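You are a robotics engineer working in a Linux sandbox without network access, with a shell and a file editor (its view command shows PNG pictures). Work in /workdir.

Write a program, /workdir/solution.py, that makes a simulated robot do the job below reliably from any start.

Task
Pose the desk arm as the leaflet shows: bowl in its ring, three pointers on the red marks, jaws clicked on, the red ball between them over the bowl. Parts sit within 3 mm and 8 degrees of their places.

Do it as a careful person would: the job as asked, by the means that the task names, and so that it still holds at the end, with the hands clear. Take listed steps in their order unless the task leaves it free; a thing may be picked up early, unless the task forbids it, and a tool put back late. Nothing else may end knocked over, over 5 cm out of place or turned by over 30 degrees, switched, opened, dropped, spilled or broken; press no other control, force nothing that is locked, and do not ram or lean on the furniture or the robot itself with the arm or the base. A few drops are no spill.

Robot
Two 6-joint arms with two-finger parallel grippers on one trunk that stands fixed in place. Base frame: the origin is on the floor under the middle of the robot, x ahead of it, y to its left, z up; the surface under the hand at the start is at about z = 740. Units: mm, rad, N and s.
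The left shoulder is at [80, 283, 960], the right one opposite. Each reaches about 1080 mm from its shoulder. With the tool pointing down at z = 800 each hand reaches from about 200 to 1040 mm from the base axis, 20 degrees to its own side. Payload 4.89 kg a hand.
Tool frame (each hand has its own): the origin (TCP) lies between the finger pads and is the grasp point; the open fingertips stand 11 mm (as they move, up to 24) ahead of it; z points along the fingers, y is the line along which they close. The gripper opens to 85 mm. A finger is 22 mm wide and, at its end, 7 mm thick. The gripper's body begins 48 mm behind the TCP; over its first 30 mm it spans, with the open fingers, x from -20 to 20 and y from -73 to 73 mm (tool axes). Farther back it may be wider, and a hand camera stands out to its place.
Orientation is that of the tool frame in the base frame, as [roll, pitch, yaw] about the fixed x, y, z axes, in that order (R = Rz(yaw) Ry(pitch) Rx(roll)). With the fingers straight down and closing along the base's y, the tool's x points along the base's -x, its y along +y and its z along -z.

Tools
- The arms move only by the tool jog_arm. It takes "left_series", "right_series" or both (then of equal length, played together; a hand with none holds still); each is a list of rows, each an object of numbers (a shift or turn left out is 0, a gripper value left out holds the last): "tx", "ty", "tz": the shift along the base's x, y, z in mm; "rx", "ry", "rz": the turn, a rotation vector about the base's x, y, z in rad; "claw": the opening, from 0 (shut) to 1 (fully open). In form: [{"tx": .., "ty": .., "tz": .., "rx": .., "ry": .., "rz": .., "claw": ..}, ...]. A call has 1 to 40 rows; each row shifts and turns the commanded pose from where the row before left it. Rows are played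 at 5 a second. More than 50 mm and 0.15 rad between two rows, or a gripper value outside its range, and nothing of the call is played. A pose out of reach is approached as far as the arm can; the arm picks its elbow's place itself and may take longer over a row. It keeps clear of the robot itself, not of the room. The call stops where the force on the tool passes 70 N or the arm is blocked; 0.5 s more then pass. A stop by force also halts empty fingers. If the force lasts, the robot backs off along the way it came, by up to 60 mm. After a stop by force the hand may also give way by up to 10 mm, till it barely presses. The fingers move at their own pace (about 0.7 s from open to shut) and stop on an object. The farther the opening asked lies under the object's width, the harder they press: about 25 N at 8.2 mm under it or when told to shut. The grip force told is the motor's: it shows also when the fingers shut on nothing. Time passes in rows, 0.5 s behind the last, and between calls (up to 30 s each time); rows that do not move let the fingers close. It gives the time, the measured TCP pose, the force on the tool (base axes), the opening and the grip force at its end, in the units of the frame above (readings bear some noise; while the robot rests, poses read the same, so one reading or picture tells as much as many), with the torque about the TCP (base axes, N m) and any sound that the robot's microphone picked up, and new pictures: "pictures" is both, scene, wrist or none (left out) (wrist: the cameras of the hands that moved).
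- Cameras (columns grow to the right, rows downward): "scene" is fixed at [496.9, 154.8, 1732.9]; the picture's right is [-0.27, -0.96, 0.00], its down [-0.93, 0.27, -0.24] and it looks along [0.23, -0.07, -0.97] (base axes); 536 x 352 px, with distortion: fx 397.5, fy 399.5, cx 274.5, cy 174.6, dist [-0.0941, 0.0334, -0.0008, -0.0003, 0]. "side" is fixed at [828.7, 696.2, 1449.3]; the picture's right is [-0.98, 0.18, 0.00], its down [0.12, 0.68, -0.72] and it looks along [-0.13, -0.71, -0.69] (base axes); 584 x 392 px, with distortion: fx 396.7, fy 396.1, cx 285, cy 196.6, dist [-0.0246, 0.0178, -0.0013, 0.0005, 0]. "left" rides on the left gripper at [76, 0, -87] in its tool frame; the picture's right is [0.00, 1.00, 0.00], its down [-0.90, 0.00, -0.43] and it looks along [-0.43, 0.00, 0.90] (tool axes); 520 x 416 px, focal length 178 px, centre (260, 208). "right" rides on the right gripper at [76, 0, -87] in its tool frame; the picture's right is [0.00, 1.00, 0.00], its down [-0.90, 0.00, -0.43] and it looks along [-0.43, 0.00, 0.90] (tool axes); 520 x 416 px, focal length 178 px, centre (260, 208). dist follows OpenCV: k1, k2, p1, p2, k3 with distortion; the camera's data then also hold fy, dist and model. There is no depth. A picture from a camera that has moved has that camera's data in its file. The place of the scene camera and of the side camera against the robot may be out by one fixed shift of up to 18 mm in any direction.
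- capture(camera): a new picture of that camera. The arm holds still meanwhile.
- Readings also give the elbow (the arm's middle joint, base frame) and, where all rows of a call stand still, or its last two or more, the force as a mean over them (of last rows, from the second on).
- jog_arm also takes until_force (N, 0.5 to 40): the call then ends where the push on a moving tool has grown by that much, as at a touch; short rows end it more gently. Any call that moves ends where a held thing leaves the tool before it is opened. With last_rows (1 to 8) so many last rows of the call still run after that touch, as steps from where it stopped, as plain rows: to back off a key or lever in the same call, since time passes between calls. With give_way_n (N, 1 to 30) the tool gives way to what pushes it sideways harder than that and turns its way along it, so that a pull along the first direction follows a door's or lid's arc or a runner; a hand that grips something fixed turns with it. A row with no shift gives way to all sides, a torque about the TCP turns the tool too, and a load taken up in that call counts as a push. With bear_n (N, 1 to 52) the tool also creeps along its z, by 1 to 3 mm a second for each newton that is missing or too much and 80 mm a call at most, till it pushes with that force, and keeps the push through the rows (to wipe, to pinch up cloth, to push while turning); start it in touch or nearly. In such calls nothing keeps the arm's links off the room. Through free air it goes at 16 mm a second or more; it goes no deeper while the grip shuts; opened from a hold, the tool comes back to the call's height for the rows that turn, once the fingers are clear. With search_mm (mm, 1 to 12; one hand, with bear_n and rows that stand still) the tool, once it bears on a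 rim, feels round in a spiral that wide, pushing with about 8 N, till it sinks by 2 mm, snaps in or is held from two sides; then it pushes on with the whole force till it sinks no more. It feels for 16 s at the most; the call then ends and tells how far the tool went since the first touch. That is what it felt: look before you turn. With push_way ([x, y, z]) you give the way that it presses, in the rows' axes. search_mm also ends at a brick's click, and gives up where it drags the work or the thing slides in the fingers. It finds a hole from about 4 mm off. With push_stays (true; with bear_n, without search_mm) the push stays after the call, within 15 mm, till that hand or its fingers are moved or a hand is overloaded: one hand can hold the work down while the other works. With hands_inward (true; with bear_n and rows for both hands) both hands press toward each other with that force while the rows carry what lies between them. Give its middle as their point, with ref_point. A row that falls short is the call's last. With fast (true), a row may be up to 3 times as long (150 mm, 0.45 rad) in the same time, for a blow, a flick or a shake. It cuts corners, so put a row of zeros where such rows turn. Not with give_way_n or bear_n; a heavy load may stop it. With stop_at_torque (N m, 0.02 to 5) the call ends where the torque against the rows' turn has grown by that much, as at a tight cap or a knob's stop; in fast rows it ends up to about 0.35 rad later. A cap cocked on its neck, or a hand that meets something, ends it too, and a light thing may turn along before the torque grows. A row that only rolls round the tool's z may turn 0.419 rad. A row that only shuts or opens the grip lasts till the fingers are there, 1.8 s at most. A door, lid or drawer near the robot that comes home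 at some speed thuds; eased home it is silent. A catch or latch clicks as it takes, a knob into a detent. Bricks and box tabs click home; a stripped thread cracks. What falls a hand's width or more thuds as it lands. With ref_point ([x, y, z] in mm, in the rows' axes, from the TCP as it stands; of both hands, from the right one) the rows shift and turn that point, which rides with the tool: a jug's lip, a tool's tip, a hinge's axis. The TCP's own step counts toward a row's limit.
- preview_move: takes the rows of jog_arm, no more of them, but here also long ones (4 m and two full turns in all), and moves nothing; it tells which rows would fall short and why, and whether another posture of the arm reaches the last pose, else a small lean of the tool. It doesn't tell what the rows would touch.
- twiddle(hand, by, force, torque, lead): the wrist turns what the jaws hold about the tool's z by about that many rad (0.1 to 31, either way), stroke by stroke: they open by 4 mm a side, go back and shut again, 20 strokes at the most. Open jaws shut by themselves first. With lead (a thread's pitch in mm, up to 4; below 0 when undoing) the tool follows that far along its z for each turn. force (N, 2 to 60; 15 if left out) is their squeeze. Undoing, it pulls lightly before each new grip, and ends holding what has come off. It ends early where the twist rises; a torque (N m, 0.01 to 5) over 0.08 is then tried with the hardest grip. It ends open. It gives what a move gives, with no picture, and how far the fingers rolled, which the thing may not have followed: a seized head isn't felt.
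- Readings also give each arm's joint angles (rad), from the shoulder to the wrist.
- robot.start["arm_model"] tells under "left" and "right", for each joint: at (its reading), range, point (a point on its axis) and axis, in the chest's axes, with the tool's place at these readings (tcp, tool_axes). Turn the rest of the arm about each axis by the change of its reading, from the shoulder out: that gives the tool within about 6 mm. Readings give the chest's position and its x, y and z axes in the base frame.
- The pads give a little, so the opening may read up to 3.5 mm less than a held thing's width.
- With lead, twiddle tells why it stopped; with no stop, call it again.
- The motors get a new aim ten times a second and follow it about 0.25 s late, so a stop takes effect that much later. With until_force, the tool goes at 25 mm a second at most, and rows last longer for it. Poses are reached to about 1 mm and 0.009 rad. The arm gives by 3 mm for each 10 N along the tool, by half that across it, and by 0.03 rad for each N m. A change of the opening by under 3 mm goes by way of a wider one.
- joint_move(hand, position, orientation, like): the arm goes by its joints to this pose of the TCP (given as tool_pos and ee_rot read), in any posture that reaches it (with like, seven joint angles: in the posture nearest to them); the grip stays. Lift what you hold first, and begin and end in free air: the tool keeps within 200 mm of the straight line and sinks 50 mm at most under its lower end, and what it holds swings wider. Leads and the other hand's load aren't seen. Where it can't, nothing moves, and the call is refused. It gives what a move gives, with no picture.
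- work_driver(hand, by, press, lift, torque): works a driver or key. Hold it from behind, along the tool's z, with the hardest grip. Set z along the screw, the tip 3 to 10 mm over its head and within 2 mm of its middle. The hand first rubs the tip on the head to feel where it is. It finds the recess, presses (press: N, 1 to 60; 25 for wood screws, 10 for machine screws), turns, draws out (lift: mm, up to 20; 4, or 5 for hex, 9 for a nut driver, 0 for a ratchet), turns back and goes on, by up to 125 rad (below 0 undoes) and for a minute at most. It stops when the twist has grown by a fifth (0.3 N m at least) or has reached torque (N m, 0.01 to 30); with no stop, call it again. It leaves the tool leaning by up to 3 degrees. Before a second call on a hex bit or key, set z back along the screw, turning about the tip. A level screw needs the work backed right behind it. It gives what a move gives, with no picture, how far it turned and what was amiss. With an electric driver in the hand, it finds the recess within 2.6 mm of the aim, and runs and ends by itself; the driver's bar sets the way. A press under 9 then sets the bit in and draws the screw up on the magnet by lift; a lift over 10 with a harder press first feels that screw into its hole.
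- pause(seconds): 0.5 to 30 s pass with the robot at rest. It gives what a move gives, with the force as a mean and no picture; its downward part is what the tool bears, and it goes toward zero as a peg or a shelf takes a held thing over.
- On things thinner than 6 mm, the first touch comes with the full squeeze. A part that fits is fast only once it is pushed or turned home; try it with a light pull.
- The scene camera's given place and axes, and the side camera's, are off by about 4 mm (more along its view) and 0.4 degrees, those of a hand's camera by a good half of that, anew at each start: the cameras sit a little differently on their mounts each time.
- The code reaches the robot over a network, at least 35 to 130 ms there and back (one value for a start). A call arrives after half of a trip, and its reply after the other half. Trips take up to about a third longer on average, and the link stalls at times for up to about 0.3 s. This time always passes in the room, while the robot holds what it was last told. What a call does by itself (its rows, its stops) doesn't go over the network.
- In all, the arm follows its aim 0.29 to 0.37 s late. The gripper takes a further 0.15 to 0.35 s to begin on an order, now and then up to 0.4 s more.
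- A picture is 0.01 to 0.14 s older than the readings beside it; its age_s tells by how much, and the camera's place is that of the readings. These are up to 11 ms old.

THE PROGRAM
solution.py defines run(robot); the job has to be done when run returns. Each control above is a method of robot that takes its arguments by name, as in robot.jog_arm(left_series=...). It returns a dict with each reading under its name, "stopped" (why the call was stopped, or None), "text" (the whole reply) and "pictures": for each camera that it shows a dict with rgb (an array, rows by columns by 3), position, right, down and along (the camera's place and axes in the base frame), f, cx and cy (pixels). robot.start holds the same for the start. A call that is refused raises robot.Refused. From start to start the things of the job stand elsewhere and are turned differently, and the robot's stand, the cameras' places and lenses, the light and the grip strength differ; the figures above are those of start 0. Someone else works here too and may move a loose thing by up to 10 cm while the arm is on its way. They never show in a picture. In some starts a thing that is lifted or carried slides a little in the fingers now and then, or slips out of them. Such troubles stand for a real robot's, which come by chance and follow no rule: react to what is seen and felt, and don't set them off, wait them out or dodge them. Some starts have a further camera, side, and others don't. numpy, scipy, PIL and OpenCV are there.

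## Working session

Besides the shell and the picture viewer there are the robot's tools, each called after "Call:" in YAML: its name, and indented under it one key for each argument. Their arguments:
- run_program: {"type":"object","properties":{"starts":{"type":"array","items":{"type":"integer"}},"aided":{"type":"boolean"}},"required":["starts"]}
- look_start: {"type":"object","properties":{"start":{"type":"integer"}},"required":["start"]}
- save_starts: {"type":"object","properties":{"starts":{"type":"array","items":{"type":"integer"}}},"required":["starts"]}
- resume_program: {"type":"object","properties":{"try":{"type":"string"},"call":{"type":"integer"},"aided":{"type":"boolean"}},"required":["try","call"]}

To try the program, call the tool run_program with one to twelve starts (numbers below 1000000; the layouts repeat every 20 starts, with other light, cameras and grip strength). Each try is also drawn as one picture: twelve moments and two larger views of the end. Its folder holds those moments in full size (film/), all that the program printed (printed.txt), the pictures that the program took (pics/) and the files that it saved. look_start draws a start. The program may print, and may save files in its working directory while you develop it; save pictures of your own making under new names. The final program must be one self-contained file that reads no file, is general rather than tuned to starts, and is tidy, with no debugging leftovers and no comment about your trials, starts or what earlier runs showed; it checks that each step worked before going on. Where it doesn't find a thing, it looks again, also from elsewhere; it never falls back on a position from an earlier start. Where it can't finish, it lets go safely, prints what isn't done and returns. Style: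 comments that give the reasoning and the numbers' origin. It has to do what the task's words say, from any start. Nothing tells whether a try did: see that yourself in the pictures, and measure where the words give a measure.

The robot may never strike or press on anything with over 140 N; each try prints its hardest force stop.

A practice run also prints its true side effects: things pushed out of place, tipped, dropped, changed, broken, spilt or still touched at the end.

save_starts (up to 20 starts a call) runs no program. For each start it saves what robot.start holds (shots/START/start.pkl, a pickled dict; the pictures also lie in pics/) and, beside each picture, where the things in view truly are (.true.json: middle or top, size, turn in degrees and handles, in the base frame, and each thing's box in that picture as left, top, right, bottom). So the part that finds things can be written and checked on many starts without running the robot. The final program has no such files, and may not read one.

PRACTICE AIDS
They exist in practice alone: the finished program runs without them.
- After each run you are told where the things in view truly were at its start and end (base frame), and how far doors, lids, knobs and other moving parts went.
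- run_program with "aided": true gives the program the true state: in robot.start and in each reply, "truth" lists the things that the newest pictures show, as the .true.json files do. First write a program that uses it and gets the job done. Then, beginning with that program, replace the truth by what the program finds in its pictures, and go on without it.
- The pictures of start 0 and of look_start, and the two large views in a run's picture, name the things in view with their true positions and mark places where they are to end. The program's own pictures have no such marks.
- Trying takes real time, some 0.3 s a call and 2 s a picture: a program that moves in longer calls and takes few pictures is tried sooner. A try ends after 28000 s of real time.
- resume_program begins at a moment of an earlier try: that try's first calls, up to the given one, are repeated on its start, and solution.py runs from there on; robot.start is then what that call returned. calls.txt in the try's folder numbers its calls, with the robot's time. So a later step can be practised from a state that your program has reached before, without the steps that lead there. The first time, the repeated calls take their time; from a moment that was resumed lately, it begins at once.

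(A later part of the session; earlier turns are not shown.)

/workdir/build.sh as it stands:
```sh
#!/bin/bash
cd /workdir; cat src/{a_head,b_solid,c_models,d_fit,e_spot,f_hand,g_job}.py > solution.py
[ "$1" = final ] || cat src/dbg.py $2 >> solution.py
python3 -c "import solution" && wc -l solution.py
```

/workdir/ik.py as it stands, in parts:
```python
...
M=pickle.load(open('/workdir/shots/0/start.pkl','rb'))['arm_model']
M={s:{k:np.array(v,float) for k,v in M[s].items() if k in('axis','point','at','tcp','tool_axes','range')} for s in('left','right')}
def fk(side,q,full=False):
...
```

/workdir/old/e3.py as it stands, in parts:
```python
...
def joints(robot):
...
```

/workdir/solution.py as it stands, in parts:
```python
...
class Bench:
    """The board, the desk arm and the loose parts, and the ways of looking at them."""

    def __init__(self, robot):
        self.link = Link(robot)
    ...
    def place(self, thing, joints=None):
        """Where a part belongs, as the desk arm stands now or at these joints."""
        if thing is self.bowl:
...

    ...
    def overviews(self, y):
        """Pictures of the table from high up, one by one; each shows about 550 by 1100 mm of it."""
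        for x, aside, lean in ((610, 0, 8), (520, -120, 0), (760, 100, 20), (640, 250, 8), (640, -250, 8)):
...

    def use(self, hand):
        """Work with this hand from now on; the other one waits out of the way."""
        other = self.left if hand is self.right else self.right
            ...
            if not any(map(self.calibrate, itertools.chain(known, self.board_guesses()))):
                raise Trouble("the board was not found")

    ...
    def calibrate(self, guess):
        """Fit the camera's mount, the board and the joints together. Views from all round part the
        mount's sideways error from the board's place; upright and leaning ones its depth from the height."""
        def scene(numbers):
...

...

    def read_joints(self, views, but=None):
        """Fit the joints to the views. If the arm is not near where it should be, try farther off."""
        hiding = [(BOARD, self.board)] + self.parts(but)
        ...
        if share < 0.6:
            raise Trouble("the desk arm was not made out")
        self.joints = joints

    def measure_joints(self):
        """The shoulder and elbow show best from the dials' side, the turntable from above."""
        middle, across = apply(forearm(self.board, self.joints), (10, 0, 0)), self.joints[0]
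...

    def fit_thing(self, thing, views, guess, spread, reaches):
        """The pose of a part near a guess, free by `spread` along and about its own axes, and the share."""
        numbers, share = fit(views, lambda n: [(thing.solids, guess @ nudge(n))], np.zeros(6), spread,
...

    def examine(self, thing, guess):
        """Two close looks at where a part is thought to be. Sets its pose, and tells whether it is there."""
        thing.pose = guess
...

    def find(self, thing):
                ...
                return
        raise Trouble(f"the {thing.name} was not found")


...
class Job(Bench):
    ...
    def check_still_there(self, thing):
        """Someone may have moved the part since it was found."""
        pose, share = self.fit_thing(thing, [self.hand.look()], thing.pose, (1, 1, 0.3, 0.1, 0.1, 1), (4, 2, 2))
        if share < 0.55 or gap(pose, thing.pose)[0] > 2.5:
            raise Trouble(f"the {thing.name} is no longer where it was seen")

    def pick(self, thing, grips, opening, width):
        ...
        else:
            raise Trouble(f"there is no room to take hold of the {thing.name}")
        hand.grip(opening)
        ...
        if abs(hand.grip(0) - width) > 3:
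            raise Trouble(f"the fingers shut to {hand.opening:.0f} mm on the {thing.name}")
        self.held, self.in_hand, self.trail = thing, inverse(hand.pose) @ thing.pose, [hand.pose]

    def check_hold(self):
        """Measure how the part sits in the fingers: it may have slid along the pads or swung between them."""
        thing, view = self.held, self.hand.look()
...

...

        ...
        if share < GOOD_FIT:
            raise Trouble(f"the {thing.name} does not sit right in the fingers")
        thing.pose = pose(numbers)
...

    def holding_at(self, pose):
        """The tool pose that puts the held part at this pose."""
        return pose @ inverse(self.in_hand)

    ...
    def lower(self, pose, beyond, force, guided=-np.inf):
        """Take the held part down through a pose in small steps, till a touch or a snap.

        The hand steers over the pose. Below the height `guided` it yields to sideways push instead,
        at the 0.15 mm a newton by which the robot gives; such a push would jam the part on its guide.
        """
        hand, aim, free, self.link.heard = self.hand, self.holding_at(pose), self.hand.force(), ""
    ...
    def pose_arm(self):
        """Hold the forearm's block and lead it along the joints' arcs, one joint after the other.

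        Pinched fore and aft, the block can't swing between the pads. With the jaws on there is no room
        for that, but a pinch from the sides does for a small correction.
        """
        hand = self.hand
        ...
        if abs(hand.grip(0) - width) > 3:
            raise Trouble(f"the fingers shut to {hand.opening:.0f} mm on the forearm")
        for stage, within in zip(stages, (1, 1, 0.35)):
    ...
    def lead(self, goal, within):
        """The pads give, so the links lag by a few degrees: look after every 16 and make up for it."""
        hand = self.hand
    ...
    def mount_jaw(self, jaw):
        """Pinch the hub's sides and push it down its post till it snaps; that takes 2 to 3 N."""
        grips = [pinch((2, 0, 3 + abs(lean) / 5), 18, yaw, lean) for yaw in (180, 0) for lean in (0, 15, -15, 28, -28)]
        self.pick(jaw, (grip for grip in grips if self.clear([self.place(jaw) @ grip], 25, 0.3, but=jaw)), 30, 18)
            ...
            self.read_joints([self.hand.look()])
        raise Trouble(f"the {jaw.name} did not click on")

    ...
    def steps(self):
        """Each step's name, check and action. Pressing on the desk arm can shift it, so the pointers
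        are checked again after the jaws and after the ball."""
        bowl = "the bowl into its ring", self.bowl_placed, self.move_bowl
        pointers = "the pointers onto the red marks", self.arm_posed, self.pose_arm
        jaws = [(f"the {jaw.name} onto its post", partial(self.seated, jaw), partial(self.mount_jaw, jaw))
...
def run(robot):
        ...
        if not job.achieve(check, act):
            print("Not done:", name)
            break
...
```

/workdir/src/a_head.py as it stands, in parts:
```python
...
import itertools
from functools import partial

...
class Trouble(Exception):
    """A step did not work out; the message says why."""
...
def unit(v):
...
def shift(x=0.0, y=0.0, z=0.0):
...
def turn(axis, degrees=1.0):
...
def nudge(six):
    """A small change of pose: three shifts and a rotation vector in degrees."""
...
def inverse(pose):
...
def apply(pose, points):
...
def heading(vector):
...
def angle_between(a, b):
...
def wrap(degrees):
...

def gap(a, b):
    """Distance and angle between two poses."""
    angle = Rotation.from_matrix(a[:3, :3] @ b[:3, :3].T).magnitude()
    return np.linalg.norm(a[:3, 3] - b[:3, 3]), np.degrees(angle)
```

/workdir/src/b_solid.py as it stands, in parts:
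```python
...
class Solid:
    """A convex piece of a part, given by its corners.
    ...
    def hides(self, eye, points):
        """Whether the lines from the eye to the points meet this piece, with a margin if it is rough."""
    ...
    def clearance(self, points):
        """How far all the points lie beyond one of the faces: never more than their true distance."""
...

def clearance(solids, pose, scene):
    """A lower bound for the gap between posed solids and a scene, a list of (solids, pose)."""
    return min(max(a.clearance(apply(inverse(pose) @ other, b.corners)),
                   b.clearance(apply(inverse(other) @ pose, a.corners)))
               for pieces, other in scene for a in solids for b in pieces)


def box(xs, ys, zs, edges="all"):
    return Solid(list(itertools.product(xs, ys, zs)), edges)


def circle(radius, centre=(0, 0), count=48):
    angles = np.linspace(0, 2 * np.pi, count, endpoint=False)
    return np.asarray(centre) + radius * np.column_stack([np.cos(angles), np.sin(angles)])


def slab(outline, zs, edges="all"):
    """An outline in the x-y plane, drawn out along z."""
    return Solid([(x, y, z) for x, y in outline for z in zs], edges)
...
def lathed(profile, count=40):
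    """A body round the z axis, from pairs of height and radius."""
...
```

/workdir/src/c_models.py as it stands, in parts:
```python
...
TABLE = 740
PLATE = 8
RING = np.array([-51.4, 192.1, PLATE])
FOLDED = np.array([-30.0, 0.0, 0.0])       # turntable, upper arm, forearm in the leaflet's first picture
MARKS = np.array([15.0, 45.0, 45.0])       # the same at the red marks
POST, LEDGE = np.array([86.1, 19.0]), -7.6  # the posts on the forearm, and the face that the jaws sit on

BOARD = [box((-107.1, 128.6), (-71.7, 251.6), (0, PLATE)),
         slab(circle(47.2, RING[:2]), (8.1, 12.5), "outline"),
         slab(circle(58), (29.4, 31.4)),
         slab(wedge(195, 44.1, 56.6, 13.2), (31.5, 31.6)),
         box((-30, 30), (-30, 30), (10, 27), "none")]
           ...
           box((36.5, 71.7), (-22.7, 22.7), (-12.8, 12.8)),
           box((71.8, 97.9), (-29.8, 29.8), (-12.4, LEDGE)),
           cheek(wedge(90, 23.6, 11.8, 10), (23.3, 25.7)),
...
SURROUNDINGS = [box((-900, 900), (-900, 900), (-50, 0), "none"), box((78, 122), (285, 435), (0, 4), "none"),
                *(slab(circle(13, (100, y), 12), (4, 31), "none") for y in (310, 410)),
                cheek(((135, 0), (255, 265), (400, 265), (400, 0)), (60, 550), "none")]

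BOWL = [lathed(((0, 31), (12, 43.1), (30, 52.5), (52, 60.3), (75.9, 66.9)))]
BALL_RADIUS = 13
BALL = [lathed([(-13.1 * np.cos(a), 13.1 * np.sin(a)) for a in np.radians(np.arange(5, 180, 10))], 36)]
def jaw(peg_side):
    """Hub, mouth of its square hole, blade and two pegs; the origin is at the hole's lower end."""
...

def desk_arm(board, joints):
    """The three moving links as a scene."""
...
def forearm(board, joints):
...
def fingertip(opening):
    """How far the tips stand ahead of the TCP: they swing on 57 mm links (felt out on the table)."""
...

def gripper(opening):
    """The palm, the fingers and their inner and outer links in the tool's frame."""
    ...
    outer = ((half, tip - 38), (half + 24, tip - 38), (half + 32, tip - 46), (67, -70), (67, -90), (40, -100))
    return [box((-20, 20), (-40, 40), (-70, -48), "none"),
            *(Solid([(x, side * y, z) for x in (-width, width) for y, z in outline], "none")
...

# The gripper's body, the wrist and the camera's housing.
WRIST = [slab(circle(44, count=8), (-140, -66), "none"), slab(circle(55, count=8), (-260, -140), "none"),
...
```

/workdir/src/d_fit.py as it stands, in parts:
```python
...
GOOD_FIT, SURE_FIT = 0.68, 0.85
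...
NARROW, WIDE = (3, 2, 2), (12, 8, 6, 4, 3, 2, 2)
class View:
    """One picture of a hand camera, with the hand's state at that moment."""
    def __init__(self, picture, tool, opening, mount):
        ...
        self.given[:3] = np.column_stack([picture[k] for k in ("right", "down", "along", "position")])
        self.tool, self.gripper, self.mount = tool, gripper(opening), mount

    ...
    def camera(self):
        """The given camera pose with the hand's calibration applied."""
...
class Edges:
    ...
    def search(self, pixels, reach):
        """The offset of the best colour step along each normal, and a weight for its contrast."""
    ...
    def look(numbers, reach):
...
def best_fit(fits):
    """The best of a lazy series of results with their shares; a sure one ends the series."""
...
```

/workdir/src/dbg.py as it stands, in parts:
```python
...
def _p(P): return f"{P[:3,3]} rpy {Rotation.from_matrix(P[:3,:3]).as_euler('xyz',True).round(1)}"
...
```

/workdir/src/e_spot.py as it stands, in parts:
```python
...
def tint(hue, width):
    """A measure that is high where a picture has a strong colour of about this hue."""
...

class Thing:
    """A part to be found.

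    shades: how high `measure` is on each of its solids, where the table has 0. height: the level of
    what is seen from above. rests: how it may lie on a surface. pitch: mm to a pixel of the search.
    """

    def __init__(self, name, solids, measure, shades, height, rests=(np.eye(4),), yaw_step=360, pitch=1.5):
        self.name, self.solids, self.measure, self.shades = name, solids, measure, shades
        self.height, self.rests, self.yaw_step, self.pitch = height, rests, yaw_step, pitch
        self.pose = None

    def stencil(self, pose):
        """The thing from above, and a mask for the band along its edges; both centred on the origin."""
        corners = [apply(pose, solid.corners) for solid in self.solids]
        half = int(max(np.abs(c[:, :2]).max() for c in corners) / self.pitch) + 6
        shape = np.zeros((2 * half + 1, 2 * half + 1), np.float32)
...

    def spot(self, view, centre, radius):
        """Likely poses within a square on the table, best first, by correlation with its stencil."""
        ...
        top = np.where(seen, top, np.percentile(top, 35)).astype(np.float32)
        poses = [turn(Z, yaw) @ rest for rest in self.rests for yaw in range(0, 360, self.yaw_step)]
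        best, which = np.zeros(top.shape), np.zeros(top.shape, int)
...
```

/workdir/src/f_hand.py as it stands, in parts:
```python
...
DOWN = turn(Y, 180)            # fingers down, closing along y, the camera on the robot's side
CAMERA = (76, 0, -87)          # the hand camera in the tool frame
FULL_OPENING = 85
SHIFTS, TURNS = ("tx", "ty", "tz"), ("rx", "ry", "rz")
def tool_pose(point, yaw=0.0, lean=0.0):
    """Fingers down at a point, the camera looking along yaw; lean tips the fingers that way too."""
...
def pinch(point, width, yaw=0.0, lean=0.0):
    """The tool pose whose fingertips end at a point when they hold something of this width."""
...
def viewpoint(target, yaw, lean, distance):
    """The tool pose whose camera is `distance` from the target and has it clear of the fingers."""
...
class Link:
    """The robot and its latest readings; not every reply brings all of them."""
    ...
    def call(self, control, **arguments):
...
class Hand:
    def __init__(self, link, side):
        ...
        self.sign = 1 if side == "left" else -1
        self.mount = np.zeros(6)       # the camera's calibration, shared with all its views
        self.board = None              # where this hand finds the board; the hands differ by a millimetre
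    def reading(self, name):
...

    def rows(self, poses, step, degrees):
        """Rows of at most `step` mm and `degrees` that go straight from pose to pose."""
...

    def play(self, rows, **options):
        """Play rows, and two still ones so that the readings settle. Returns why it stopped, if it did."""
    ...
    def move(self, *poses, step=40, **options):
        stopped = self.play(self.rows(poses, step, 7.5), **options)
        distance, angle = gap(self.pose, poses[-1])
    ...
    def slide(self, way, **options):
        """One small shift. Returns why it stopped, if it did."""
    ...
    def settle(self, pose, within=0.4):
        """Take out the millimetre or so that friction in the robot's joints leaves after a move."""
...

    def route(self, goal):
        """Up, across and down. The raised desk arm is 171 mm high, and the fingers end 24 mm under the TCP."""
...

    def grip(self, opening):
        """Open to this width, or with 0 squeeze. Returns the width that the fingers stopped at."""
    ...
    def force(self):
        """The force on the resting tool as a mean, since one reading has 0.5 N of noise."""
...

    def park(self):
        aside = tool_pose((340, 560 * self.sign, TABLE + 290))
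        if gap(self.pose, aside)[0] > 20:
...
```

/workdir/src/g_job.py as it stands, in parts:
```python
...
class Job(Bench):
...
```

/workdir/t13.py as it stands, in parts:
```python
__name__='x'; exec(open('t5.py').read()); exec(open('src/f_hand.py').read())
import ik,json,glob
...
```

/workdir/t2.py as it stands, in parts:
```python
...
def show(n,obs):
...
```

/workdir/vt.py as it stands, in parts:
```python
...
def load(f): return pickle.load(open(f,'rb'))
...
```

```bash
cd /workdir; for s in 0 1 2 4 6 10 12 13 14 16; do echo "== $s"; grep -E "Trouble|heard|stopped|examine (bowl|orange|white)|check_hold|lower" runs/011_start$s/printed.txt | sed -e 's/rpy//g; s/jog_arm None//; s/  */ /g' | awk '/examine/{sub(/True.*\| rel/,"rel")}1' | cut -c1-110 | grep -vE "check_hold|lower" | awk '!/examine/ || /rel \[ ?-?[0-9]\./'; done | head -90
```

```text
== 0
[69 t114] examine bowl rel [1.67 0.26 0.26] [-0.2 -0.2 -0.1] | true [714.0, 137.0, 786.0] 149.0 0
[218 t340] ['heard: snap']
[232 t362] examine orange jaw rel [0.06 0.38 1.2 ] [0.9 0.2 0.4] | true [702.0, 115.0, 881.0] 135.0 0
[271 t428] ['heard: snap']
[285 t452] examine white jaw rel [ 0.34 -0.22 -0.39] [-0.4 -0.4 0.2] | true [736.0, 124.0, 879.0] 135.0 1
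[418 t770] examine bowl rel [ 0.07 0.38 -0.91] [0.4 1.1 0.1] | true [714.0, 137.0, 786.0] 149.0 0
== 1
[71 t116] examine bowl rel [0.49 1.11 0.19] [ 0.5 0.1 -0.9] | true [764.0, 38.0, 786.0] 159.0 0
[202 t286] ['heard: snap']
[219 t309] examine orange jaw rel [-0.05 0.43 1.13] [-0.2 0.6 -0.4] | true [752.0, 14.0, 881.0] 135.0 0
[256 t369] ['heard: snap']
[273 t391] examine white jaw rel [-0.09 0.44 1.55] [-0.6 -0.2 0.3] | true [786.0, 23.0, 880.0] 135.0 1
Trouble: the left hand ended 144 mm from its aim: out of reach
[410 t596] examine bowl rel [-0.18 0.79 -0.13] [ 0.1 1. -0.9] | true [764.0, 38.0, 786.0] 159.0 0
== 2
[68 t108] examine bowl rel [0.42 0.17 0.32] [0.3 0.5 0.2] | true [765.0, 137.0, 786.0] 91.0 0
Trouble: there is no way to take hold of the forearm
Trouble: there is no way to look at the desk arm
[281 t408] ['heard: snap']
[296 t432] examine orange jaw rel [0.04 0.21 1.03] [-0.3 0.1 0.2] | true [751.0, 115.0, 880.0] 135.0 0
Trouble: the white jaw is no longer where it was seen
[342 t518] ['heard: snap']
[356 t541] examine white jaw rel [ 0.06 -0.04 0.32] [-0.7 -0.2 -0.3] | true [785.0, 124.0, 879.0] 135.0 1
[468 t736] examine bowl rel [ 0.58 -0.53 -0.95] [-0. 0.5 0.5] | true [765.0, 137.0, 786.0] 91.0 0
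== 4
[71 t123] examine bowl rel [-0.53 0.19 -0.17] [0. 0.3 1.7] | true [663.0, 37.0, 786.0] 64.0 0
[226 t367] ['heard: snap']
[240 t390] examine orange jaw rel [-0.08 -0.36 1.18] [-0.2 0.5 0.1] | true [650.0, 14.0, 881.0] 136.0 0
[280 t456] ['heard: snap']
[294 t480] examine white jaw rel [-0.3 -0.67 -0.33] [ 0.2 0. -0.8] | true [682.0, 23.0, 878.0] 135.0 1
[421 t694] examine bowl rel [-0.78 0.04 0.06] [-0. 0.3 1.8] | true [663.0, 37.0, 786.0] 64.0 0
== 6
[64 t110] examine bowl rel [-0.91 -0.14 0.2 ] [-0.1 0.7 2.1] | true [663.0, -13.0, 786.0] 134.0 0
[288 t408] ['heard: snap']
[303 t427] examine orange jaw rel [-0.31 -0.04 1.23] [-0.5 0.3 0.1] | true [651.0, -35.0, 881.0] 135.0 0
[344 t495] ['heard: snap']
[359 t515] examine white jaw rel [-0.16 -0.19 0.33] [-0.4 -0.1 0.6] | true [685.0, -26.0, 878.0] 135.0 1
[562 t814] examine bowl rel [-0.34 -0.49 -0.04] [-0.5 0.2 2.1] | true [663.0, -13.0, 786.0] 134.0 0
== 10
[42 t77] jog_arm stopped in row 12 (right hand): the held thing left the tool; the commanded pose is now the m
Trouble: the right hand ended 380 mm from its aim: stopped in row 12 (right hand): the held thing left the too
[50 t92] examine bowl rel [ 2.91 -386.98 -8.28] [ 0.1 0.2 -0. ] | true [667.0, -300.0, 778.0] 120.0 0
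[81 t149] examine bowl rel [ 0.69 1.13 -0.05] [0.3 0.1 0.1] | true [664.0, 88.0, 786.0] 120.0 0
[264 t441] ['heard: snap']
[278 t465] examine orange jaw rel [ 0.26 -0.82 -0.29] [-0.7 0.8 -0.5] | true [652.0, 65.0, 880.0] 135.0 1
[318 t536] ['heard: snap']
[332 t560] examine white jaw rel [-0.21 -0.22 0.05] [-0.1 -0.1 0.1] | true [685.0, 74.0, 879.0] 135.0 1
[422 t720] examine bowl rel [-0.2 0.38 -0.38] [-0.2 0.9 0.2] | true [664.0, 88.0, 786.0] 120.0 0
== 12
[63 t112] examine bowl rel [ 0.87 -0.68 -0.18] [-0.3 0.1 -1.1] | true [714.0, -14.0, 786.0] 88.0 0
[277 t407] ['heard: snap']
[294 t430] examine orange jaw rel [ 0.06 -0.55 0.85] [ 0.4 -0.4 -0.1] | true [701.0, -35.0, 879.0] 135.0 1
[316 t472] jog_arm stopped in row 16 (left hand): the held thing left the tool; the commanded pose is now the 
Trouble: the left hand ended 111 mm from its aim: stopped in row 16 (left hand): the held thing left the tool;
Trouble: the white jaw is no longer where it was seen
[364 t553] ['heard: snap']
[381 t576] examine white jaw rel [ 0.12 -0.35 0.64] [-0.4 -0.7 0.1] | true [734.0, -26.0, 878.0] 135.0 1
Trouble: there is no room to take hold of the red ball
Trouble: there is no room to take hold of the red ball
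Trouble: there is no room to take hold of the red ball
Trouble: there is no room to take hold of the red ball
[572 t922] examine bowl rel [ 1.16 -1.29 -0.68] [-0.5 -1. -0.9] | true [714.0, -14.0, 786.0] 88.0 0
== 13
[65 t118] examine bowl rel [ 0.55 1.28 -0.36] [0.2 0.3 0.6] | true [665.0, 88.0, 786.0] -141.0 0
[222 t377] ['heard: snap']
[236 t401] examine orange jaw rel [-0.02 0.23 1.23] [ 0.1 0.4 -0.1] | true [653.0, 65.0, 881.0] 135.0 0
[276 t468] ['heard: snap']
[290 t493] examine white jaw rel [-0.02 -0.15 0.61] [-0.5 -0.3 -0.4] | true [686.0, 74.0, 878.0] 134.0 1
[409 t706] examine bowl rel [ 0.61 0.77 -0.31] [-0.1 0.5 0.5] | true [665.0, 88.0, 786.0] -141.0 0
== 14
[39 t71] jog_arm stopped in row 15 (right hand): the held thing left the tool; the commanded pose is now the m
Trouble: the right hand ended 336 mm from its aim: stopped in row 15 (right hand): the held thing left the too
Trouble: the bowl is no longer where it was seen
[59 t108] examine bowl rel [ 4.14 -395.24 -8.58] [ 0.1 0.1 -0.1] | true [568.0, -358.0, 778.0] -11.0 0
[98 t174] examine bowl rel [ 1.4 0.69 -0.67] [0. 0.3 0. ] | true [565.0, 38.0, 786.0] -13.0 0
[247 t407] ['heard: snap']
[261 t430] examine orange jaw rel [-0.05 0.2 1.02] [-0.5 0.1 -0.5] | true [552.0, 16.0, 880.0] 134.0 1
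[297 t486] ['heard: snap']
[311 t509] examine white jaw rel [-0.16 -0.24 0.55] [-0.8 0.2 -0.3] | true [586.0, 24.0, 879.0] 134.0 1
Trouble: there is no room to take hold of the red ball
[439 t726] examine bowl rel [1.81 0.55 0.16] [-0.2 -0.2 0.1] | true [565.0, 38.0, 786.0] -13.0 0
== 16
[62 t104] examine bowl rel [-0.94 0.84 -0.49] [-0.6 1. 0.6] | true [664.0, 139.0, 786.0] 82.0 0
[234 t373] ['heard: snap']
[248 t395] examine orange jaw rel [ 0.1 -0. 0.46] [ 0.3 0.1 -0.9] | true [652.0, 116.0, 880.0] 134.0 0
[282 t454] ['heard: snap']
[296 t477] examine white jaw rel [ 0.17 -0.07 0.47] [-0.3 -0.2 0.2] | true [686.0, 124.0, 879.0] 135.0 1
Trouble: there is no room to take hold of the red ball
Trouble: there is no room to take hold of the red ball
```

```bash
cd /workdir; grep -B6 "Trouble" runs/011_start1/printed.txt | cut -c1-170; tail -n +270 runs/011_start1/calls.txt | head -14 | cut -c1-200; for s in 0 1 2 4 6 10 12 13 14 16; do echo -n "$s: "; grep -E "^\[.*\] (pick|check_hold)" runs/011_start$s/printed.txt | python3 -c "
import sys,re,numpy as np
for l in sys.stdin:
    v=np.array([float(x) for x in re.findall(r'-?\d+\.\d*',l.split(']',1)[1])])
    if 'pick' in l: p=v; print(' |',l.split()[3][:3],end='')
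    else: d=(v-p); d[3:6]=(d[3:6]+180)%360-180; print(' %.1f/%.1f'%(np.linalg.norm(d[:3]),np.linalg.norm(d[3:6])),end='')
print()"; done
```

```text
[256 t369]        [ 0.48 -1.06  0.12] [1.4  0.66 2.11]
[256 t369] lower  [0.9  0.73 0.12] F [-1.   1.2  2.1]
[258 t373] release  
[267 t384]   fit  fit [58, 59] [14.45 45.06 46.21] 0.91 
[273 t391]   fit  fit [60, 61] [-0.09  0.44  1.55 -0.65 -0.21  0.31] 0.95 
[273 t391] examine white jaw True [793.18   1.42 872.42] rpy [ -0.6   0.9 104.8] | rel [-0.09  0.44  1.55] rpy [-0.6 -0.2  0.3] | true [786.0, 23.0, 880.0] 135.0 1
Trouble: the left hand ended 144 mm from its aim: out of reach
270 388.6 s capture
271 388.8 s preview_move
272 391.3 s jog_arm
273 391.3 s capture
274 391.7 s preview_move
275 392.5 s jog_arm
276 394.2 s jog_arm
277 395.4 s jog_arm
278 395.6 s preview_move
279 398.9 s jog_arm
280 399.0 s capture
281 399.2 s preview_move
282 399.5 s preview_move
283 399.7 s preview_move
0:  | bow 3.2/1.0 2.9/0.6 | ora 0.3/0.6 | whi 1.2/0.5 | red 1.2/0.1
1:  | bow 1.5/1.2 1.5/1.2 | ora 0.3/4.4 | whi 0.8/0.3 | red 0.6/0.3
2:  | bow 4.1/1.4 4.1/1.4 | ora 0.6/1.3 | whi 0.4/0.8 | red 0.8/0.7
4:  | bow 3.0/1.5 2.9/1.7 | ora 0.7/0.4 | whi 0.5/0.1 | red 0.2/0.8
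6:  | bow 2.9/1.6 3.2/2.3 | ora 0.9/0.3 | whi 0.7/0.8 | red 0.4/0.1
10:  | bow | bow 2.4/0.8 2.8/1.0 | ora 0.9/4.4 | whi 0.8/0.2 | red 0.9/0.5
12:  | bow 4.6/1.4 4.7/1.6 | ora 0.8/0.3 | whi | whi 1.6/1.9 | red 0.8/0.9
13:  | bow 2.2/0.9 2.2/1.2 | ora 0.7/0.2 | whi 1.0/0.3 | red 1.1/0.2
14:  | bow | bow 2.4/1.2 2.1/1.4 | ora 2.3/5.9 | whi 0.8/0.4 | red 0.7/0.4
16:  | bow 2.8/1.1 1.9/1.4 | ora 0.5/0.6 | whi 0.5/0.2 | red 0.8/0.0
```

```bash
cd /workdir; grep -n -B4 -A6 "no way to take" runs/011_start2/printed.txt | cut -c1-170; grep -A16 "row 16" runs/011_start12/printed.txt | cut -c1-190 | tail -17;  grep -B3 -A4 "no longer" runs/011_start2/printed.txt | cut -c1-190; grep -B3 -A4 "no longer" runs/011_start14/printed.txt | cut -c1-190; awk '{print $4}' runs/011_start2/calls.txt | sed -n '88,190p' | uniq -c | tr '\n' ' '
```

```text
17-[86 t144]   fit  fit [15, 16, 17, 18, 19] [ -0.88  -0.67  -2.84   0.02  -0.31  -0.16  -1.     1.17  -0.66  -0.29 -29.96   0.26   0.66] 0.91 
18-[86 t144] calibrate True [814.71 -54.64 739.99] rpy [ 0.   0.  -0.1]
19-[92 t156]   fit  fit [20, 21] [-29.93   0.28   0.36] 0.86 
20-[92 t156] arm_posed False 
21:Trouble: there is no way to take hold of the forearm
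22-Trouble: there is no way to look at the desk arm
23-[130 t180]   fit  fit [22, 23] [-29.94   0.27   0.31] 0.85 
24-[130 t180] arm_posed False 
25-[148 t208]   fit  fit [24] [-29.72  14.75  -1.27] 0.89 
26-[150 t211]   fit  fit [25] [-29.84  30.09  -0.96] 0.88 
27-[152 t215]   fit  fit [26] [-30.45  44.15  -0.99] 0.82 
Trouble: the left hand ended 111 mm from its aim: stopped in row 16 (left hand): the held thing left the tool; the commanded pose is now the measured one
[324 t486]   fit  fit [75, 76] [ 1.76 -2.03 -3.21 -1.2   0.7   1.96] 0.19 
[324 t486]   fit  fit [75, 76] [ 0.56 -1.25  0.59 -0.76 -0.27  1.21] 0.18 
[324 t486]   fit  fit [75, 76] [ 0.27  0.64  0.82 -0.56  0.3  -1.15] 0.99 
[324 t486] examine white jaw True [685.15  92.35 740.82] rpy [ -0.6   0.3 106.8] | rel [ 153.24   17.46 -126.93] rpy [-0.6 -0.9  1.5] | true [677.0, 114.0, 748.0] 137.0 0
[328 t492]   fit  fit [77] [ 0.52 -0.23 -0.01  0.    0.   -0.26] 0.15 
Trouble: the white jaw is no longer where it was seen
[336 t507]   fit  fit [78, 79] [ 1.49 -0.69 -1.09 -1.2   0.5  -0.99] 0.12 
[336 t507]   fit  fit [78, 79] [ 1.5  -0.67 -1.1  -1.09  0.55 -1.  ] 0.12 
[336 t507]   fit  fit [78, 79] [ 0.08 -1.02 -0.37 -0.56 -0.34 -0.9 ] 0.93 
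[336 t507] examine white jaw True [658.73 140.51 739.63] rpy [ -0.6  -0.3 107.1] | rel [ 206.69   30.18 -127.03] rpy [-0.6 -1.5  1.7] | true [650.0, 162.0, 748.0] 137.0 0
[340 t517]   fit  fit [80] [-0.12 -0.09  0.02  0.    0.   -0.07] 0.95 
[342 t520]   fit  fit [81] [ 0.11 -0.17  0.08  0.01  0.   -0.21] 0.93 
[348 t529] pick white jaw  [-1.24  0.04 27.46] rpy [179.8   0.1  -0.1] op 18.1
[350 t533]   fit  fit [82] [ 0.58  0.36 -1.5   0.1  -1.9  -0.03] 0.90 
[350 t533] check_hold  [-1.04  0.38 25.91] rpy [179.9  -1.8  -0.2] op 18.1
[353 t538]        [-1.05 -0.54 13.98] [ 0.32  0.02 -0.29]
[305 t449]   fit  fit [63, 64] [ 0.37 -0.28  0.09 -0.79 -0.41  1.6 ] 0.92 
[305 t449] examine white jaw True [832.5  286.23 740.09] rpy [-0.8 -0.4 73.6] | rel [ 169.14  -85.14 -129.47] rpy [ -0.5  -0.9 -31.2] | true [837.0, 308.0, 748.0] 104.0 0
[309 t459]   fit  fit [65] [ 0.01  0.16  0.   -0.   -0.    0.1 ] 0.11 
Trouble: the white jaw is no longer where it was seen
[317 t474]   fit  fit [66, 67] [ 2.97 -0.33 -3.55 -0.72  1.74 -2.74] 0.07 
[317 t474]   fit  fit [66, 67] [ 0.03 -0.32 -0.72 -0.66  0.32  0.3 ] 0.06 
[317 t474]   fit  fit [66, 67] [ 0.58 -0.51  0.04 -1.02 -0.49  0.2 ] 0.89 
[317 t474] examine white jaw True [831.29 343.65 740.04] rpy [-1.  -0.5 72.2] | rel [ 224.97  -98.61 -128.89] rpy [ -0.7  -1.  -32.6] | true [836.0, 365.0, 748.0] 102.0 0
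[47 t85]   fit  fit [11, 12] [-3.06 -0.75 -0.04  0.32  0.23 -0.  ] 0.94 
[47 t85] examine bowl True [ 584.21 -290.13  739.96] rpy [0.3 0.2 0. ] | rel [  19.65 -327.06   -8.79] rpy [ 0.3  0.2 -0.1] | true [583.0, -290.0, 778.0] -11.0 0
[51 t94]   fit  fit [13] [ 0.24 -0.08  0.01  0.    0.    0.01] 0.04 
Trouble: the bowl is no longer where it was seen
[59 t108]   fit  fit [14, 15] [0.47 0.16 0.97 0.52 0.14 0.  ] 0.09 
[59 t108]   fit  fit [14, 15] [-0.31 -0.18  1.29  0.09  0.05  0.  ] 0.07 
[59 t108]   fit  fit [14, 15] [0.57 1.8  0.17 0.09 0.12 0.  ] 0.92 
[59 t108] examine bowl True [ 568.78 -358.32  740.17] rpy [0.1 0.1 0. ] | rel [   4.14 -395.24   -8.58] rpy [ 0.1  0.1 -0.1] | true [568.0, -358.0, 778.0] -11.0 0
      1 jog_arm       1 capture       1 preview_move       1 jog_arm       1 capture       4 preview_move       2 jog_arm      24 preview_move       2 jog_arm       1 preview_move       1 jog_arm       1 capture       1 preview_move       1 jog_arm       1 capture       2 preview_move      15 jog_arm       1 capture       1 jog_arm       1 capture       1 jog_arm       1 capture       1 jog_arm       1 capture       1 jog_arm       1 capture       1 jog_arm       1 capture       1 jog_arm       1 capture       1 jog_arm       1 capture       1 jog_arm       1 capture       1 jog_arm       1 capture       1 jog_arm       1 capture       1 jog_arm       1 capture       1 jog_arm       1 capture       1 jog_arm       1 capture       1 jog_arm       1 capture       1 jog_arm       1 capture       1 jog_arm       1 capture       1 jog_arm       1 capture       1 jog_arm       1 capture       1 jog_arm       1 capture       2 jog_arm       1 preview_move       1 jog_arm 
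```

```bash
cd /workdir; cat > src/x1.py <<'E'

def run(robot):
    job = Job(robot); job.hand = hand = job.left
    p = pickle.load(open('/workdir/runs/011_start1/v061.pkl', 'rb')); hand.board = p['board']; hand.mount[:] = p['mount']; job.joints = p['joints']
    print(_p(hand.pose), job.link.readings['left_joint angles'])
    middle, across = apply(forearm(job.board, job.joints), (10, 0, 0)), job.joints[0]
    pose = viewpoint(middle, across, 50, 180); print(_p(pose))
    for st, dg in ((400, 60), (100, 20), (40, 7.5)):
        r = job.link.call("preview_move", left_series=hand.rows(hand.route(pose), st, dg)); print(st, r['text'][:900])
    r = job.link.call("jog_arm", left_series=hand.rows(hand.route(pose), 40, 7.5)); print(r['text'][:1200])
E
./build.sh dev src/x1.py
```

```text
1084 solution.py
```

Call:
resume_program:
  try: "011_start1"
  call: 273
  aided: true

```text
start 1: the program ran to its end; ended at 393 s after 4 calls; force stops 0; side effects: none; picture: runs/012_start1/film.png
truly, at the start (base frame, mm): target bowl middle [812.0, -354.0, 778.0], turned 159.0 degrees; red trial ball middle [915.0, 205.0, 758.0], turned 90.0 degrees; orange jaw middle [722.0, 201.0, 748.0], turned 109.0 degrees; white jaw middle [846.0, 198.0, 748.0], turned 137.0 degrees; arm turntable middle [814.0, -155.0, 794.0], turned to -30.0 degrees (shut -60.0, open 75.0); upper arm link middle [851.0, -91.0, 810.0], turned to -0.0 degrees (shut -5.0, open 100.0); forearm link middle [892.0, -21.0, 809.0], turned to 0.0 degrees (shut -20.0, open 90.0); green bus lead middle [803.0, 500.0, 743.0]; green trial ball middle [915.0, 255.0, 758.0], turned 90.0 degrees; green bus plug middle [904.0, 474.0, 747.0], turned -90.0 degrees; yellow trial ball middle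 [915.0, 155.0, 758.0], turned 90.0 degrees
truly, at the end (base frame, mm): target bowl middle [764.0, 38.0, 786.0], turned 159.0 degrees; red trial ball middle [915.0, 205.0, 758.0], turned 90.0 degrees; orange jaw middle [753.0, 15.0, 879.0], turned 135.0 degrees; white jaw middle [787.0, 23.0, 879.0], turned 135.0 degrees; forearm link middle [783.0, -33.0, 877.0], turned to 46.6 degrees (shut -20.0, open 90.0); upper arm link middle [801.0, -105.0, 862.0], turned to 44.8 degrees (shut -5.0, open 100.0); yellow trial ball middle [915.0, 155.0, 758.0], turned 90.0 degrees; arm turntable middle [814.0, -155.0, 794.0], turned to 14.6 degrees (shut -60.0, open 75.0); leaflet middle [1071.0, 162.0, 873.0], turned -93.0 degrees; green trial ball middle [915.0, 255.0, 758.0], turned 90.0 degrees; red wire reel middle [1195.0, -130.0, 759.0], turned -90.0 degrees
truly, parts that move: arm turntable turns from -60 (shut) to 75 (open) degrees: -30 at the start, -30.4 to 15.6 on the way, 14.6 at the end; upper arm link turns from -5 (shut) to 100 (open) degrees: -0 at the start, -0 to 45.4 on the way, 44.8 at the end; forearm link turns from -20 (shut) to 90 (open) degrees: 0 at the start, -1.1 to 46.6 on the way, 46.6 at the end
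[861.1  25.7 931.7] rpy [ 179.9    0.1 -179.8] [0.307, 1.189, 0.0, 0.241, 1.431, 1.573, 0.311]
[772.52 -82.28 998.  ] rpy [-180.    50.  -165.5]
400 every row is in reach
100 every row is in reach
40 every row is in reach
time: 392.8
left_tool_pos: [860.8, 25.0, 957.4]
left_ee_rot: [-3.141, 0.007, -3.138]
left_force: [0.4, -0.1, 0.2]
left_moment: [-0.01, 0.0, 0.02]
left_opening: 24.9
left_gripper_force: 0.1
left_joint angles: [0.309, 1.264, 0.0, 0.021, 1.292, 1.573, 0.312]
left_elbow: [441.7, 289.8, 1088.1]
left hand out of reach, approached as far as the arm can: row 1 (row 1: joint 3 at its end (1 is at the shoulder); short by 8.0 mm and 0.0 rad)
right_tool_pos: [339.3, -558.8, 1030.0]
right_ee_rot: [3.14, -0.002, 3.138]
right_force: [-0.1, 0.0, -0.1]
right_moment: [0.02, 0.01, 0.01]
right_opening: 19.8
right_gripper_force: 0.0
right_joint angles: [-0.906, -0.504, 0.0, 2.229, 1.721, 1.571, -0.902]
right_elbow: [-62.7, -254.4, 1333.3]
left joints allow a turn about the tool's z of: [3.316, -2.618]
chest position: [0.2, -0.1, 960.1]
chest axes: [[1.0, 0.0, -0.0001], [0.0, 1.0, 0.0], [0.0001, 0.0, 1.0]]
```

```bash
cd /workdir; python3 - <<'E'
from ik import *
np.set_printoptions(precision=1,suppress=True)
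P,T,pts,axs=fk('left',M['left']['at'],True)
print((pts-P)@T); print(axs@T); print(M['left']['range']); print(pts)
E
python3 - <<'E'
import cv2
im=cv2.imread('/workdir/runs/011_start19/film.png'); print(im.shape)
import glob; print(sorted(glob.glob('/workdir/runs/011_start19/film/*')))
E
```

```text
[[ 564.6   52.7   39.1]
 [ 544.5  -83.8   39.1]
 [ 544.5  -83.8   39.1]
 [ 481.2   57.8 -377.7]
 [ 117.3  111.2 -242.1]
 [  98.9  -14.5 -242. ]
 [  -0.     0.1 -142. ]]
[[ 0.   0.   1. ]
 [ 0.1  1.  -0. ]
 [ 0.   0.   0. ]
 [ 0.1  1.  -0. ]
 [-0.1 -1.   0. ]
 [-1.   0.1  0. ]
 [-0.   0.  -1. ]]
[[-3.   3. ]
 [-1.7  2. ]
 [ 0.   0. ]
 [ 0.   2.9]
 [-1.2  4.8]
 [-3.   3. ]
 [-3.1  3.1]]
[[  60.   420.   960. ]
 [  80.1  283.5  960. ]
 [  80.1  283.5  960. ]
 [ 143.3  425.2 1376.8]
 [ 507.2  478.6 1241.2]
 [ 525.7  353.  1241.2]
 [ 624.6  367.5 1141.2]]
(1000, 1280, 3)
['/workdir/runs/011_start19/film/00_0s.png', '/workdir/runs/011_start19/film/01_11s.png', '/workdir/runs/011_start19/film/02_31s.png', '/workdir/runs/011_start19/film/03_45s.png', '/workdir/runs/011_start19/film/04_59s.png', '/workdir/runs/011_start19/film/05_77s.png', '/workdir/runs/011_start19/film/06_91s.png', '/workdir/runs/011_start19/film/07_116s.png', '/workdir/runs/011_start19/film/08_132s.png', '/workdir/runs/011_start19/film/09_148s.png', '/workdir/runs/011_start19/film/10_180s.png', '/workdir/runs/011_start19/film/11_203s.png']
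```

```bash
cd /workdir; cp -r src old/src_011; python3 - <<'E'
def sub(f,a,b,c=1):
    s=open(f).read(); assert a in s,(f,a); open(f,'w').write(s.replace(a,b,c))
def between(f,a,b,new):
    s=open(f).read(); i=s.index(a); j=s.index(b,i) if b else len(s); open(f,'w').write(s[:i]+new+s[j:])
between('src/b_solid.py','def clearance(solids','def box(','''def clearance(solids, pose, scene):
    """A lower bound, up to 20 mm, for the gap between posed solids and a scene: a list of (solids, pose)."""
    least = 20
    for pieces, other in scene:
        there = inverse(other) @ pose
        corners = apply(there, corners_of(solids))
        for b in pieces:
            if b.clearance(corners) < least:
                back = apply(inverse(there), b.corners)
                least = min(least, *(max(a.clearance(back), b.clearance(apply(there, a.corners))) for a in solids))
    return least


def corners_of(solids):
    return np.vstack([solid.corners for solid in solids])


''')
f='src/c_models.py'
sub(f,"POST, LEDGE = np.array([86.1, 19.0]), -7.6  # the posts on the forearm, and the face that the jaws sit on",
"SEAT = np.array([86.1, 19.0, -7.0])        # where the orange jaw sits on the forearm; the white one is opposite")
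sub(f,"(-12.4, LEDGE)","(-12.4, -7.6)")
between(f,'BOWL = [lathed','BALL_RADIUS','''BOWL_PROFILE = (0, 31), (12, 43.1), (30, 52.5), (52, 60.3), (75.9, 66.9)
BOWL = [lathed(BOWL_PROFILE)]
# The same as a shell 4 mm thick, for what may fall into it.
BOWL_SHELL = [slab(circle(31, count=12), (0, 3), "none"),
              *(Solid([(x, y, z) for z, radius in tier for inset in (0, 4)
                       for x, y in circle(radius - inset, count=24)[[k - 2, k - 1, k]]], "none")
                for tier in (BOWL_PROFILE[:2], BOWL_PROFILE[1:3], BOWL_PROFILE[2:]) for k in range(0, 24, 2))]
''')
sub(f,'''def desk_arm(''','''def jaw_rests(peg_side):
    """How a jaw can lie: upright, upside down, and on either side, where hub, tip and pegs make it slope."""
    turns = np.eye(4), turn(X, 180), turn(Y, 7) @ turn(X, 90 * peg_side), turn(Y, -5) @ turn(X, -90 * peg_side)
    return [shift(z=-apply(pose, corners_of(jaw(peg_side)))[:, 2].min()) @ pose for pose in turns]


def desk_arm(''')
sub(f,'def gripper(opening):','@lru_cache\ndef gripper(opening):')
sub(f,"(-70, -48)","(-78, -48)")
between(f,"# The gripper's body, the wrist",None,'''# Out of the camera's sight: the gripper's body, its flange and the camera's housing in the tool's frame,
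# and the housings of the robot's wrist, whose axes cross 242 mm behind the TCP (from its arm model).
MOUNTING = [slab(circle(44, count=8), (-140, -78), "none"), slab(circle(55, count=8), (-240, -140), "none"),
            box((38, 104), (-24, 24), (-130, -92), "none")]
WRIST = [box((-50, 150), (-175, 175), (-50, 50), "none")]


''')
sub('src/a_head.py','from functools import partial','from collections import namedtuple\nfrom functools import lru_cache, partial')
sub('src/a_head.py','''def gap(a, b):
    """Distance and angle between two poses."""
    angle = Rotation.from_matrix(a[:3, :3] @ b[:3, :3].T).magnitude()
    return np.linalg.norm(a[:3, 3] - b[:3, 3]), np.degrees(angle)
''','''def rotation_between(a, b):
    """The rotation vector, in rad, that turns pose a as b is turned."""
    return Rotation.from_matrix(b[:3, :3] @ a[:3, :3].T).as_rotvec()


def gap(a, b):
    """Distance and angle between two poses."""
    return np.linalg.norm(a[:3, 3] - b[:3, 3]), np.degrees(np.linalg.norm(rotation_between(a, b)))


def moved_to(pose, point):
    """The same orientation at another point."""
    return shift(*point - pose[:3, 3]) @ pose
''')
sub('src/d_fit.py','gripper(opening), mount','gripper(round(opening, 1)), mount')
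f='src/e_spot.py'
between(f,'class Thing:','    def stencil','''class Thing:
    """A part to be found.

    shades: how high `measure` is on each of its solids, where the table has 0. height: the level of
    what is seen from above. rests: how it may lie on a surface. pitch: mm to a pixel of the search.
    turns: 1 for each of its axes about which a turn shows. shell: its solids as an obstacle.
    """

    def __init__(self, name, solids, measure, shades, height, rests=(np.eye(4),), yaw_step=360, pitch=1.5,
                 turns=(1, 1, 1), shell=None):
        self.name, self.solids, self.measure, self.shades = name, solids, measure, shades
        self.height, self.rests, self.yaw_step, self.pitch = height, rests, yaw_step, pitch
        self.freedom, self.shell = np.r_[1, 1, 1, turns].clip(1e-3), shell or solids
        self.pose = None

''')
sub(f,'def spot(self, view, centre, radius):','def spot(self, view, centre, radius, rest):')
sub(f,'[turn(Z, yaw) @ rest for rest in self.rests for yaw','[turn(Z, yaw) @ rest for yaw')
f='src/f_hand.py'
sub(f,"        self.mount = np.zeros(6) ","        self.shoulder = np.array([60, 420 * self.sign, 960])\n        self.mount = np.zeros(6) ")
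between(f,'    def rows(self','    def play(','''    def shape(self, pose, opening):
        """The hand at a pose as a scene. The wrist's housings lie toward the shoulder, however the tool rolls."""
        wrist = pose @ shift(z=-242)
        across = unit(np.cross(Z, wrist[:3, 3] - self.shoulder))
        back = unit(np.cross(across, pose[:3, 2]))
        wrist[:3, :3] = np.column_stack([back, across, np.cross(back, across)])
        return [(gripper(round(opening, 1)) + MOUNTING, pose), (WRIST, wrist)]

    def stages(self, way, step, degrees):
        """Poses at most `step` mm and `degrees` apart on the straight lines through a list of poses."""
        stages = way[:1]
        for start, goal in zip(way, way[1:]):
            roll = self.roll(goal) - self.roll(start)
            tilt = np.degrees(rotation_between(start, turn(Z, -roll) @ goal))
            count = 1 + int(max(gap(start, goal)[0] / step, (abs(roll) + np.linalg.norm(tilt)) / degrees))
            stages += [moved_to(turn(Z, roll * t) @ turn(tilt, t) @ start, (1 - t) * start[:3, 3] + t * goal[:3, 3])
                       for t in np.linspace(0, 1, count + 1)[1:]]
        return stages

    def rows(self, poses, step, degrees=7.5):
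        stages = self.stages([self.pose, *poses], step, degrees)
        return [dict(zip(SHIFTS + TURNS, map(float, np.r_[b[:3, 3] - a[:3, 3], rotation_between(a, b)])))
                for a, b in zip(stages, stages[1:])]

''')
sub(f,'self.rows(poses, step, 7.5)','self.rows(poses, step)')
between(f,'    def route(self','    def grip(','''    def raised(self, pose, height, slant):
        """The pose raised to a height over the table, if it is lower, and drawn in by `slant` times the rise."""
        rise = max(0, TABLE + height - pose[2, 3])
        return shift(*slant * rise * unit((self.shoulder - pose[:3, 3])[:2]), rise) @ pose

    def reaches(self, *poses):
        """The preview passes poses that the stretched arm misses by a centimetre, so ask for 18 mm more."""
        farther = [shift(*18 * unit(apply(pose, (0, 0, -242)) - self.shoulder)) @ pose for pose in poses]
        try:
            reply = self.link.call("preview_move", **{f"{self.side}_series": self.rows(farther, 400, 60)})
        except Trouble:
            return False
        return "every row is in reach" in reply["text"]

''')
between(f,'\n    def park(self)',None,'\n\n')
E
cat > src/g_job.py <<'E'
# ---------------------------------------------------------------- what is known of the bench

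# Camera yaw and lean for a close look at a part, in the order of choice.
LOOKS = ((0, 30), (-90, 0), (0, 0), (60, 30), (-90, 30), (90, 0), (-45, 15), (0, 18), (-75, 18), (150, 0),
         (-150, 0), (-150, 30), (120, 30))


class Bench:
    """The board, the desk arm and the loose parts, and the ways of looking at them."""

    def __init__(self, robot):
        self.link = Link(robot)
        self.left, self.right = Hand(self.link, "left"), Hand(self.link, "right")
        self.hand = self.left
        self.bowl = Thing("bowl", BOWL, tint(225, 20), (1,), 70, pitch=3, turns=(1, 1, 0), shell=BOWL_SHELL)
        self.orange = Thing("orange jaw", jaw(-1), tint(22, 12), (1, 0, 1, 0, 0), 16, jaw_rests(-1), yaw_step=6)
        self.white = Thing("white jaw", jaw(1), paleness, (1, 0, 1, -0.2, -0.2), 16, jaw_rests(1), yaw_step=6)
        self.ball = Thing("red ball", BALL, tint(355, 12), (1,), 17, [shift(z=BALL_RADIUS)], turns=(0, 0, 0))
        self.joints = FOLDED.copy()
        self.measured_by = None    # the hand that has measured the joints since the desk arm was last touched
        self.riders = set()        # the parts that ride on the forearm
        self.held = None           # the part in the fingers
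        self.in_hand = np.eye(4)   # its pose in the tool frame

    @property
    def board(self):
        return self.hand.board

    def place(self, thing, joints=None):
        """Where a part belongs, as the desk arm stands now or at these joints."""
        if thing is self.bowl:
            return self.board @ shift(*RING)
        link = forearm(self.board, self.joints if joints is None else joints)
        if thing is self.ball:
            # Midway between the jaws and their pegs, it rests on the four pegs' corners.
            return link @ shift(SEAT[0] + 42.1, 0, SEAT[2] + 15.4)
        return link @ shift(*SEAT * (1, 1 if thing is self.orange else -1, 1))

    def parts(self, but=None):
        return [(thing.shell, self.place(thing) if thing in self.riders else thing.pose)
                for thing in (self.bowl, self.orange, self.white, self.ball)
                if thing.pose is not None and thing not in (but, self.held)]

    def scene(self, but=None):
        return [(BOARD, self.board)] + desk_arm(self.board, self.joints) + self.parts(but)

    def room(self, pose, opening, but=None):
        """The gap between the hand at this pose, with what it holds, and everything known."""
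        obstacles = self.scene(but) + [(SURROUNDINGS, self.board)]
        load = [(self.held.solids, pose @ self.in_hand)] if self.held else []
        return min(clearance(*piece, obstacles) for piece in self.hand.shape(pose, opening) + load)

    def free(self, way, opening, spare):
        """Whether a way has `spare` mm of room all along, or about as much as at its ends."""
        needed = max(0, min(spare, *(self.room(end, opening) - 1 for end in (way[0], way[-1]))))
        return all(self.room(pose, opening) >= needed for pose in self.hand.stages(way, 20, 10))

    def route(self, goal, *then):
        """A way up, across and down for the empty hand, or None if that or the poses after it are out of reach.

        Low and slanting ways spare the arm's reach. At 120 mm the fingertips pass over the bowl, at 225
        over the raised desk arm.
        """
        hand = self.hand
        for height, slant in ((120, 0.5), (120, 0), (225, 0.5), (225, 0)):
            way = [hand.raised(pose, height, slant) for pose in (hand.pose, goal)] + [goal]
            if self.board is None or (height, slant) == (225, 0) or self.free([hand.pose] + way, hand.opening, 18):
                return way if hand.reaches(*way[1:], *then) else None

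    def park(self):
        aside = tool_pose((340, 560 * self.hand.sign, TABLE + 290))
        self.hand.move(*self.route(aside) or [self.hand.raised(self.hand.pose, 225, 0.5), aside])

    def look_at(self, target, distances, ways, count, thing=None):
        """Pictures of a point from the first `count` stands that are free; ways are yaws and leans on the board.

        If the point lies on a thing, nothing else may stand in the line of sight.
        """
        hand, views = self.hand, []
        screens = [(solid, inverse(pose)) for solids, pose in self.scene(thing) for solid in solids if thing]
        for distance, (yaw, lean) in itertools.product(distances, ways):
            if len(views) == count:
                break
            pose = viewpoint(target, heading(self.board[:, 0]) + yaw, lean, distance)
            eye = apply(pose, CAMERA)
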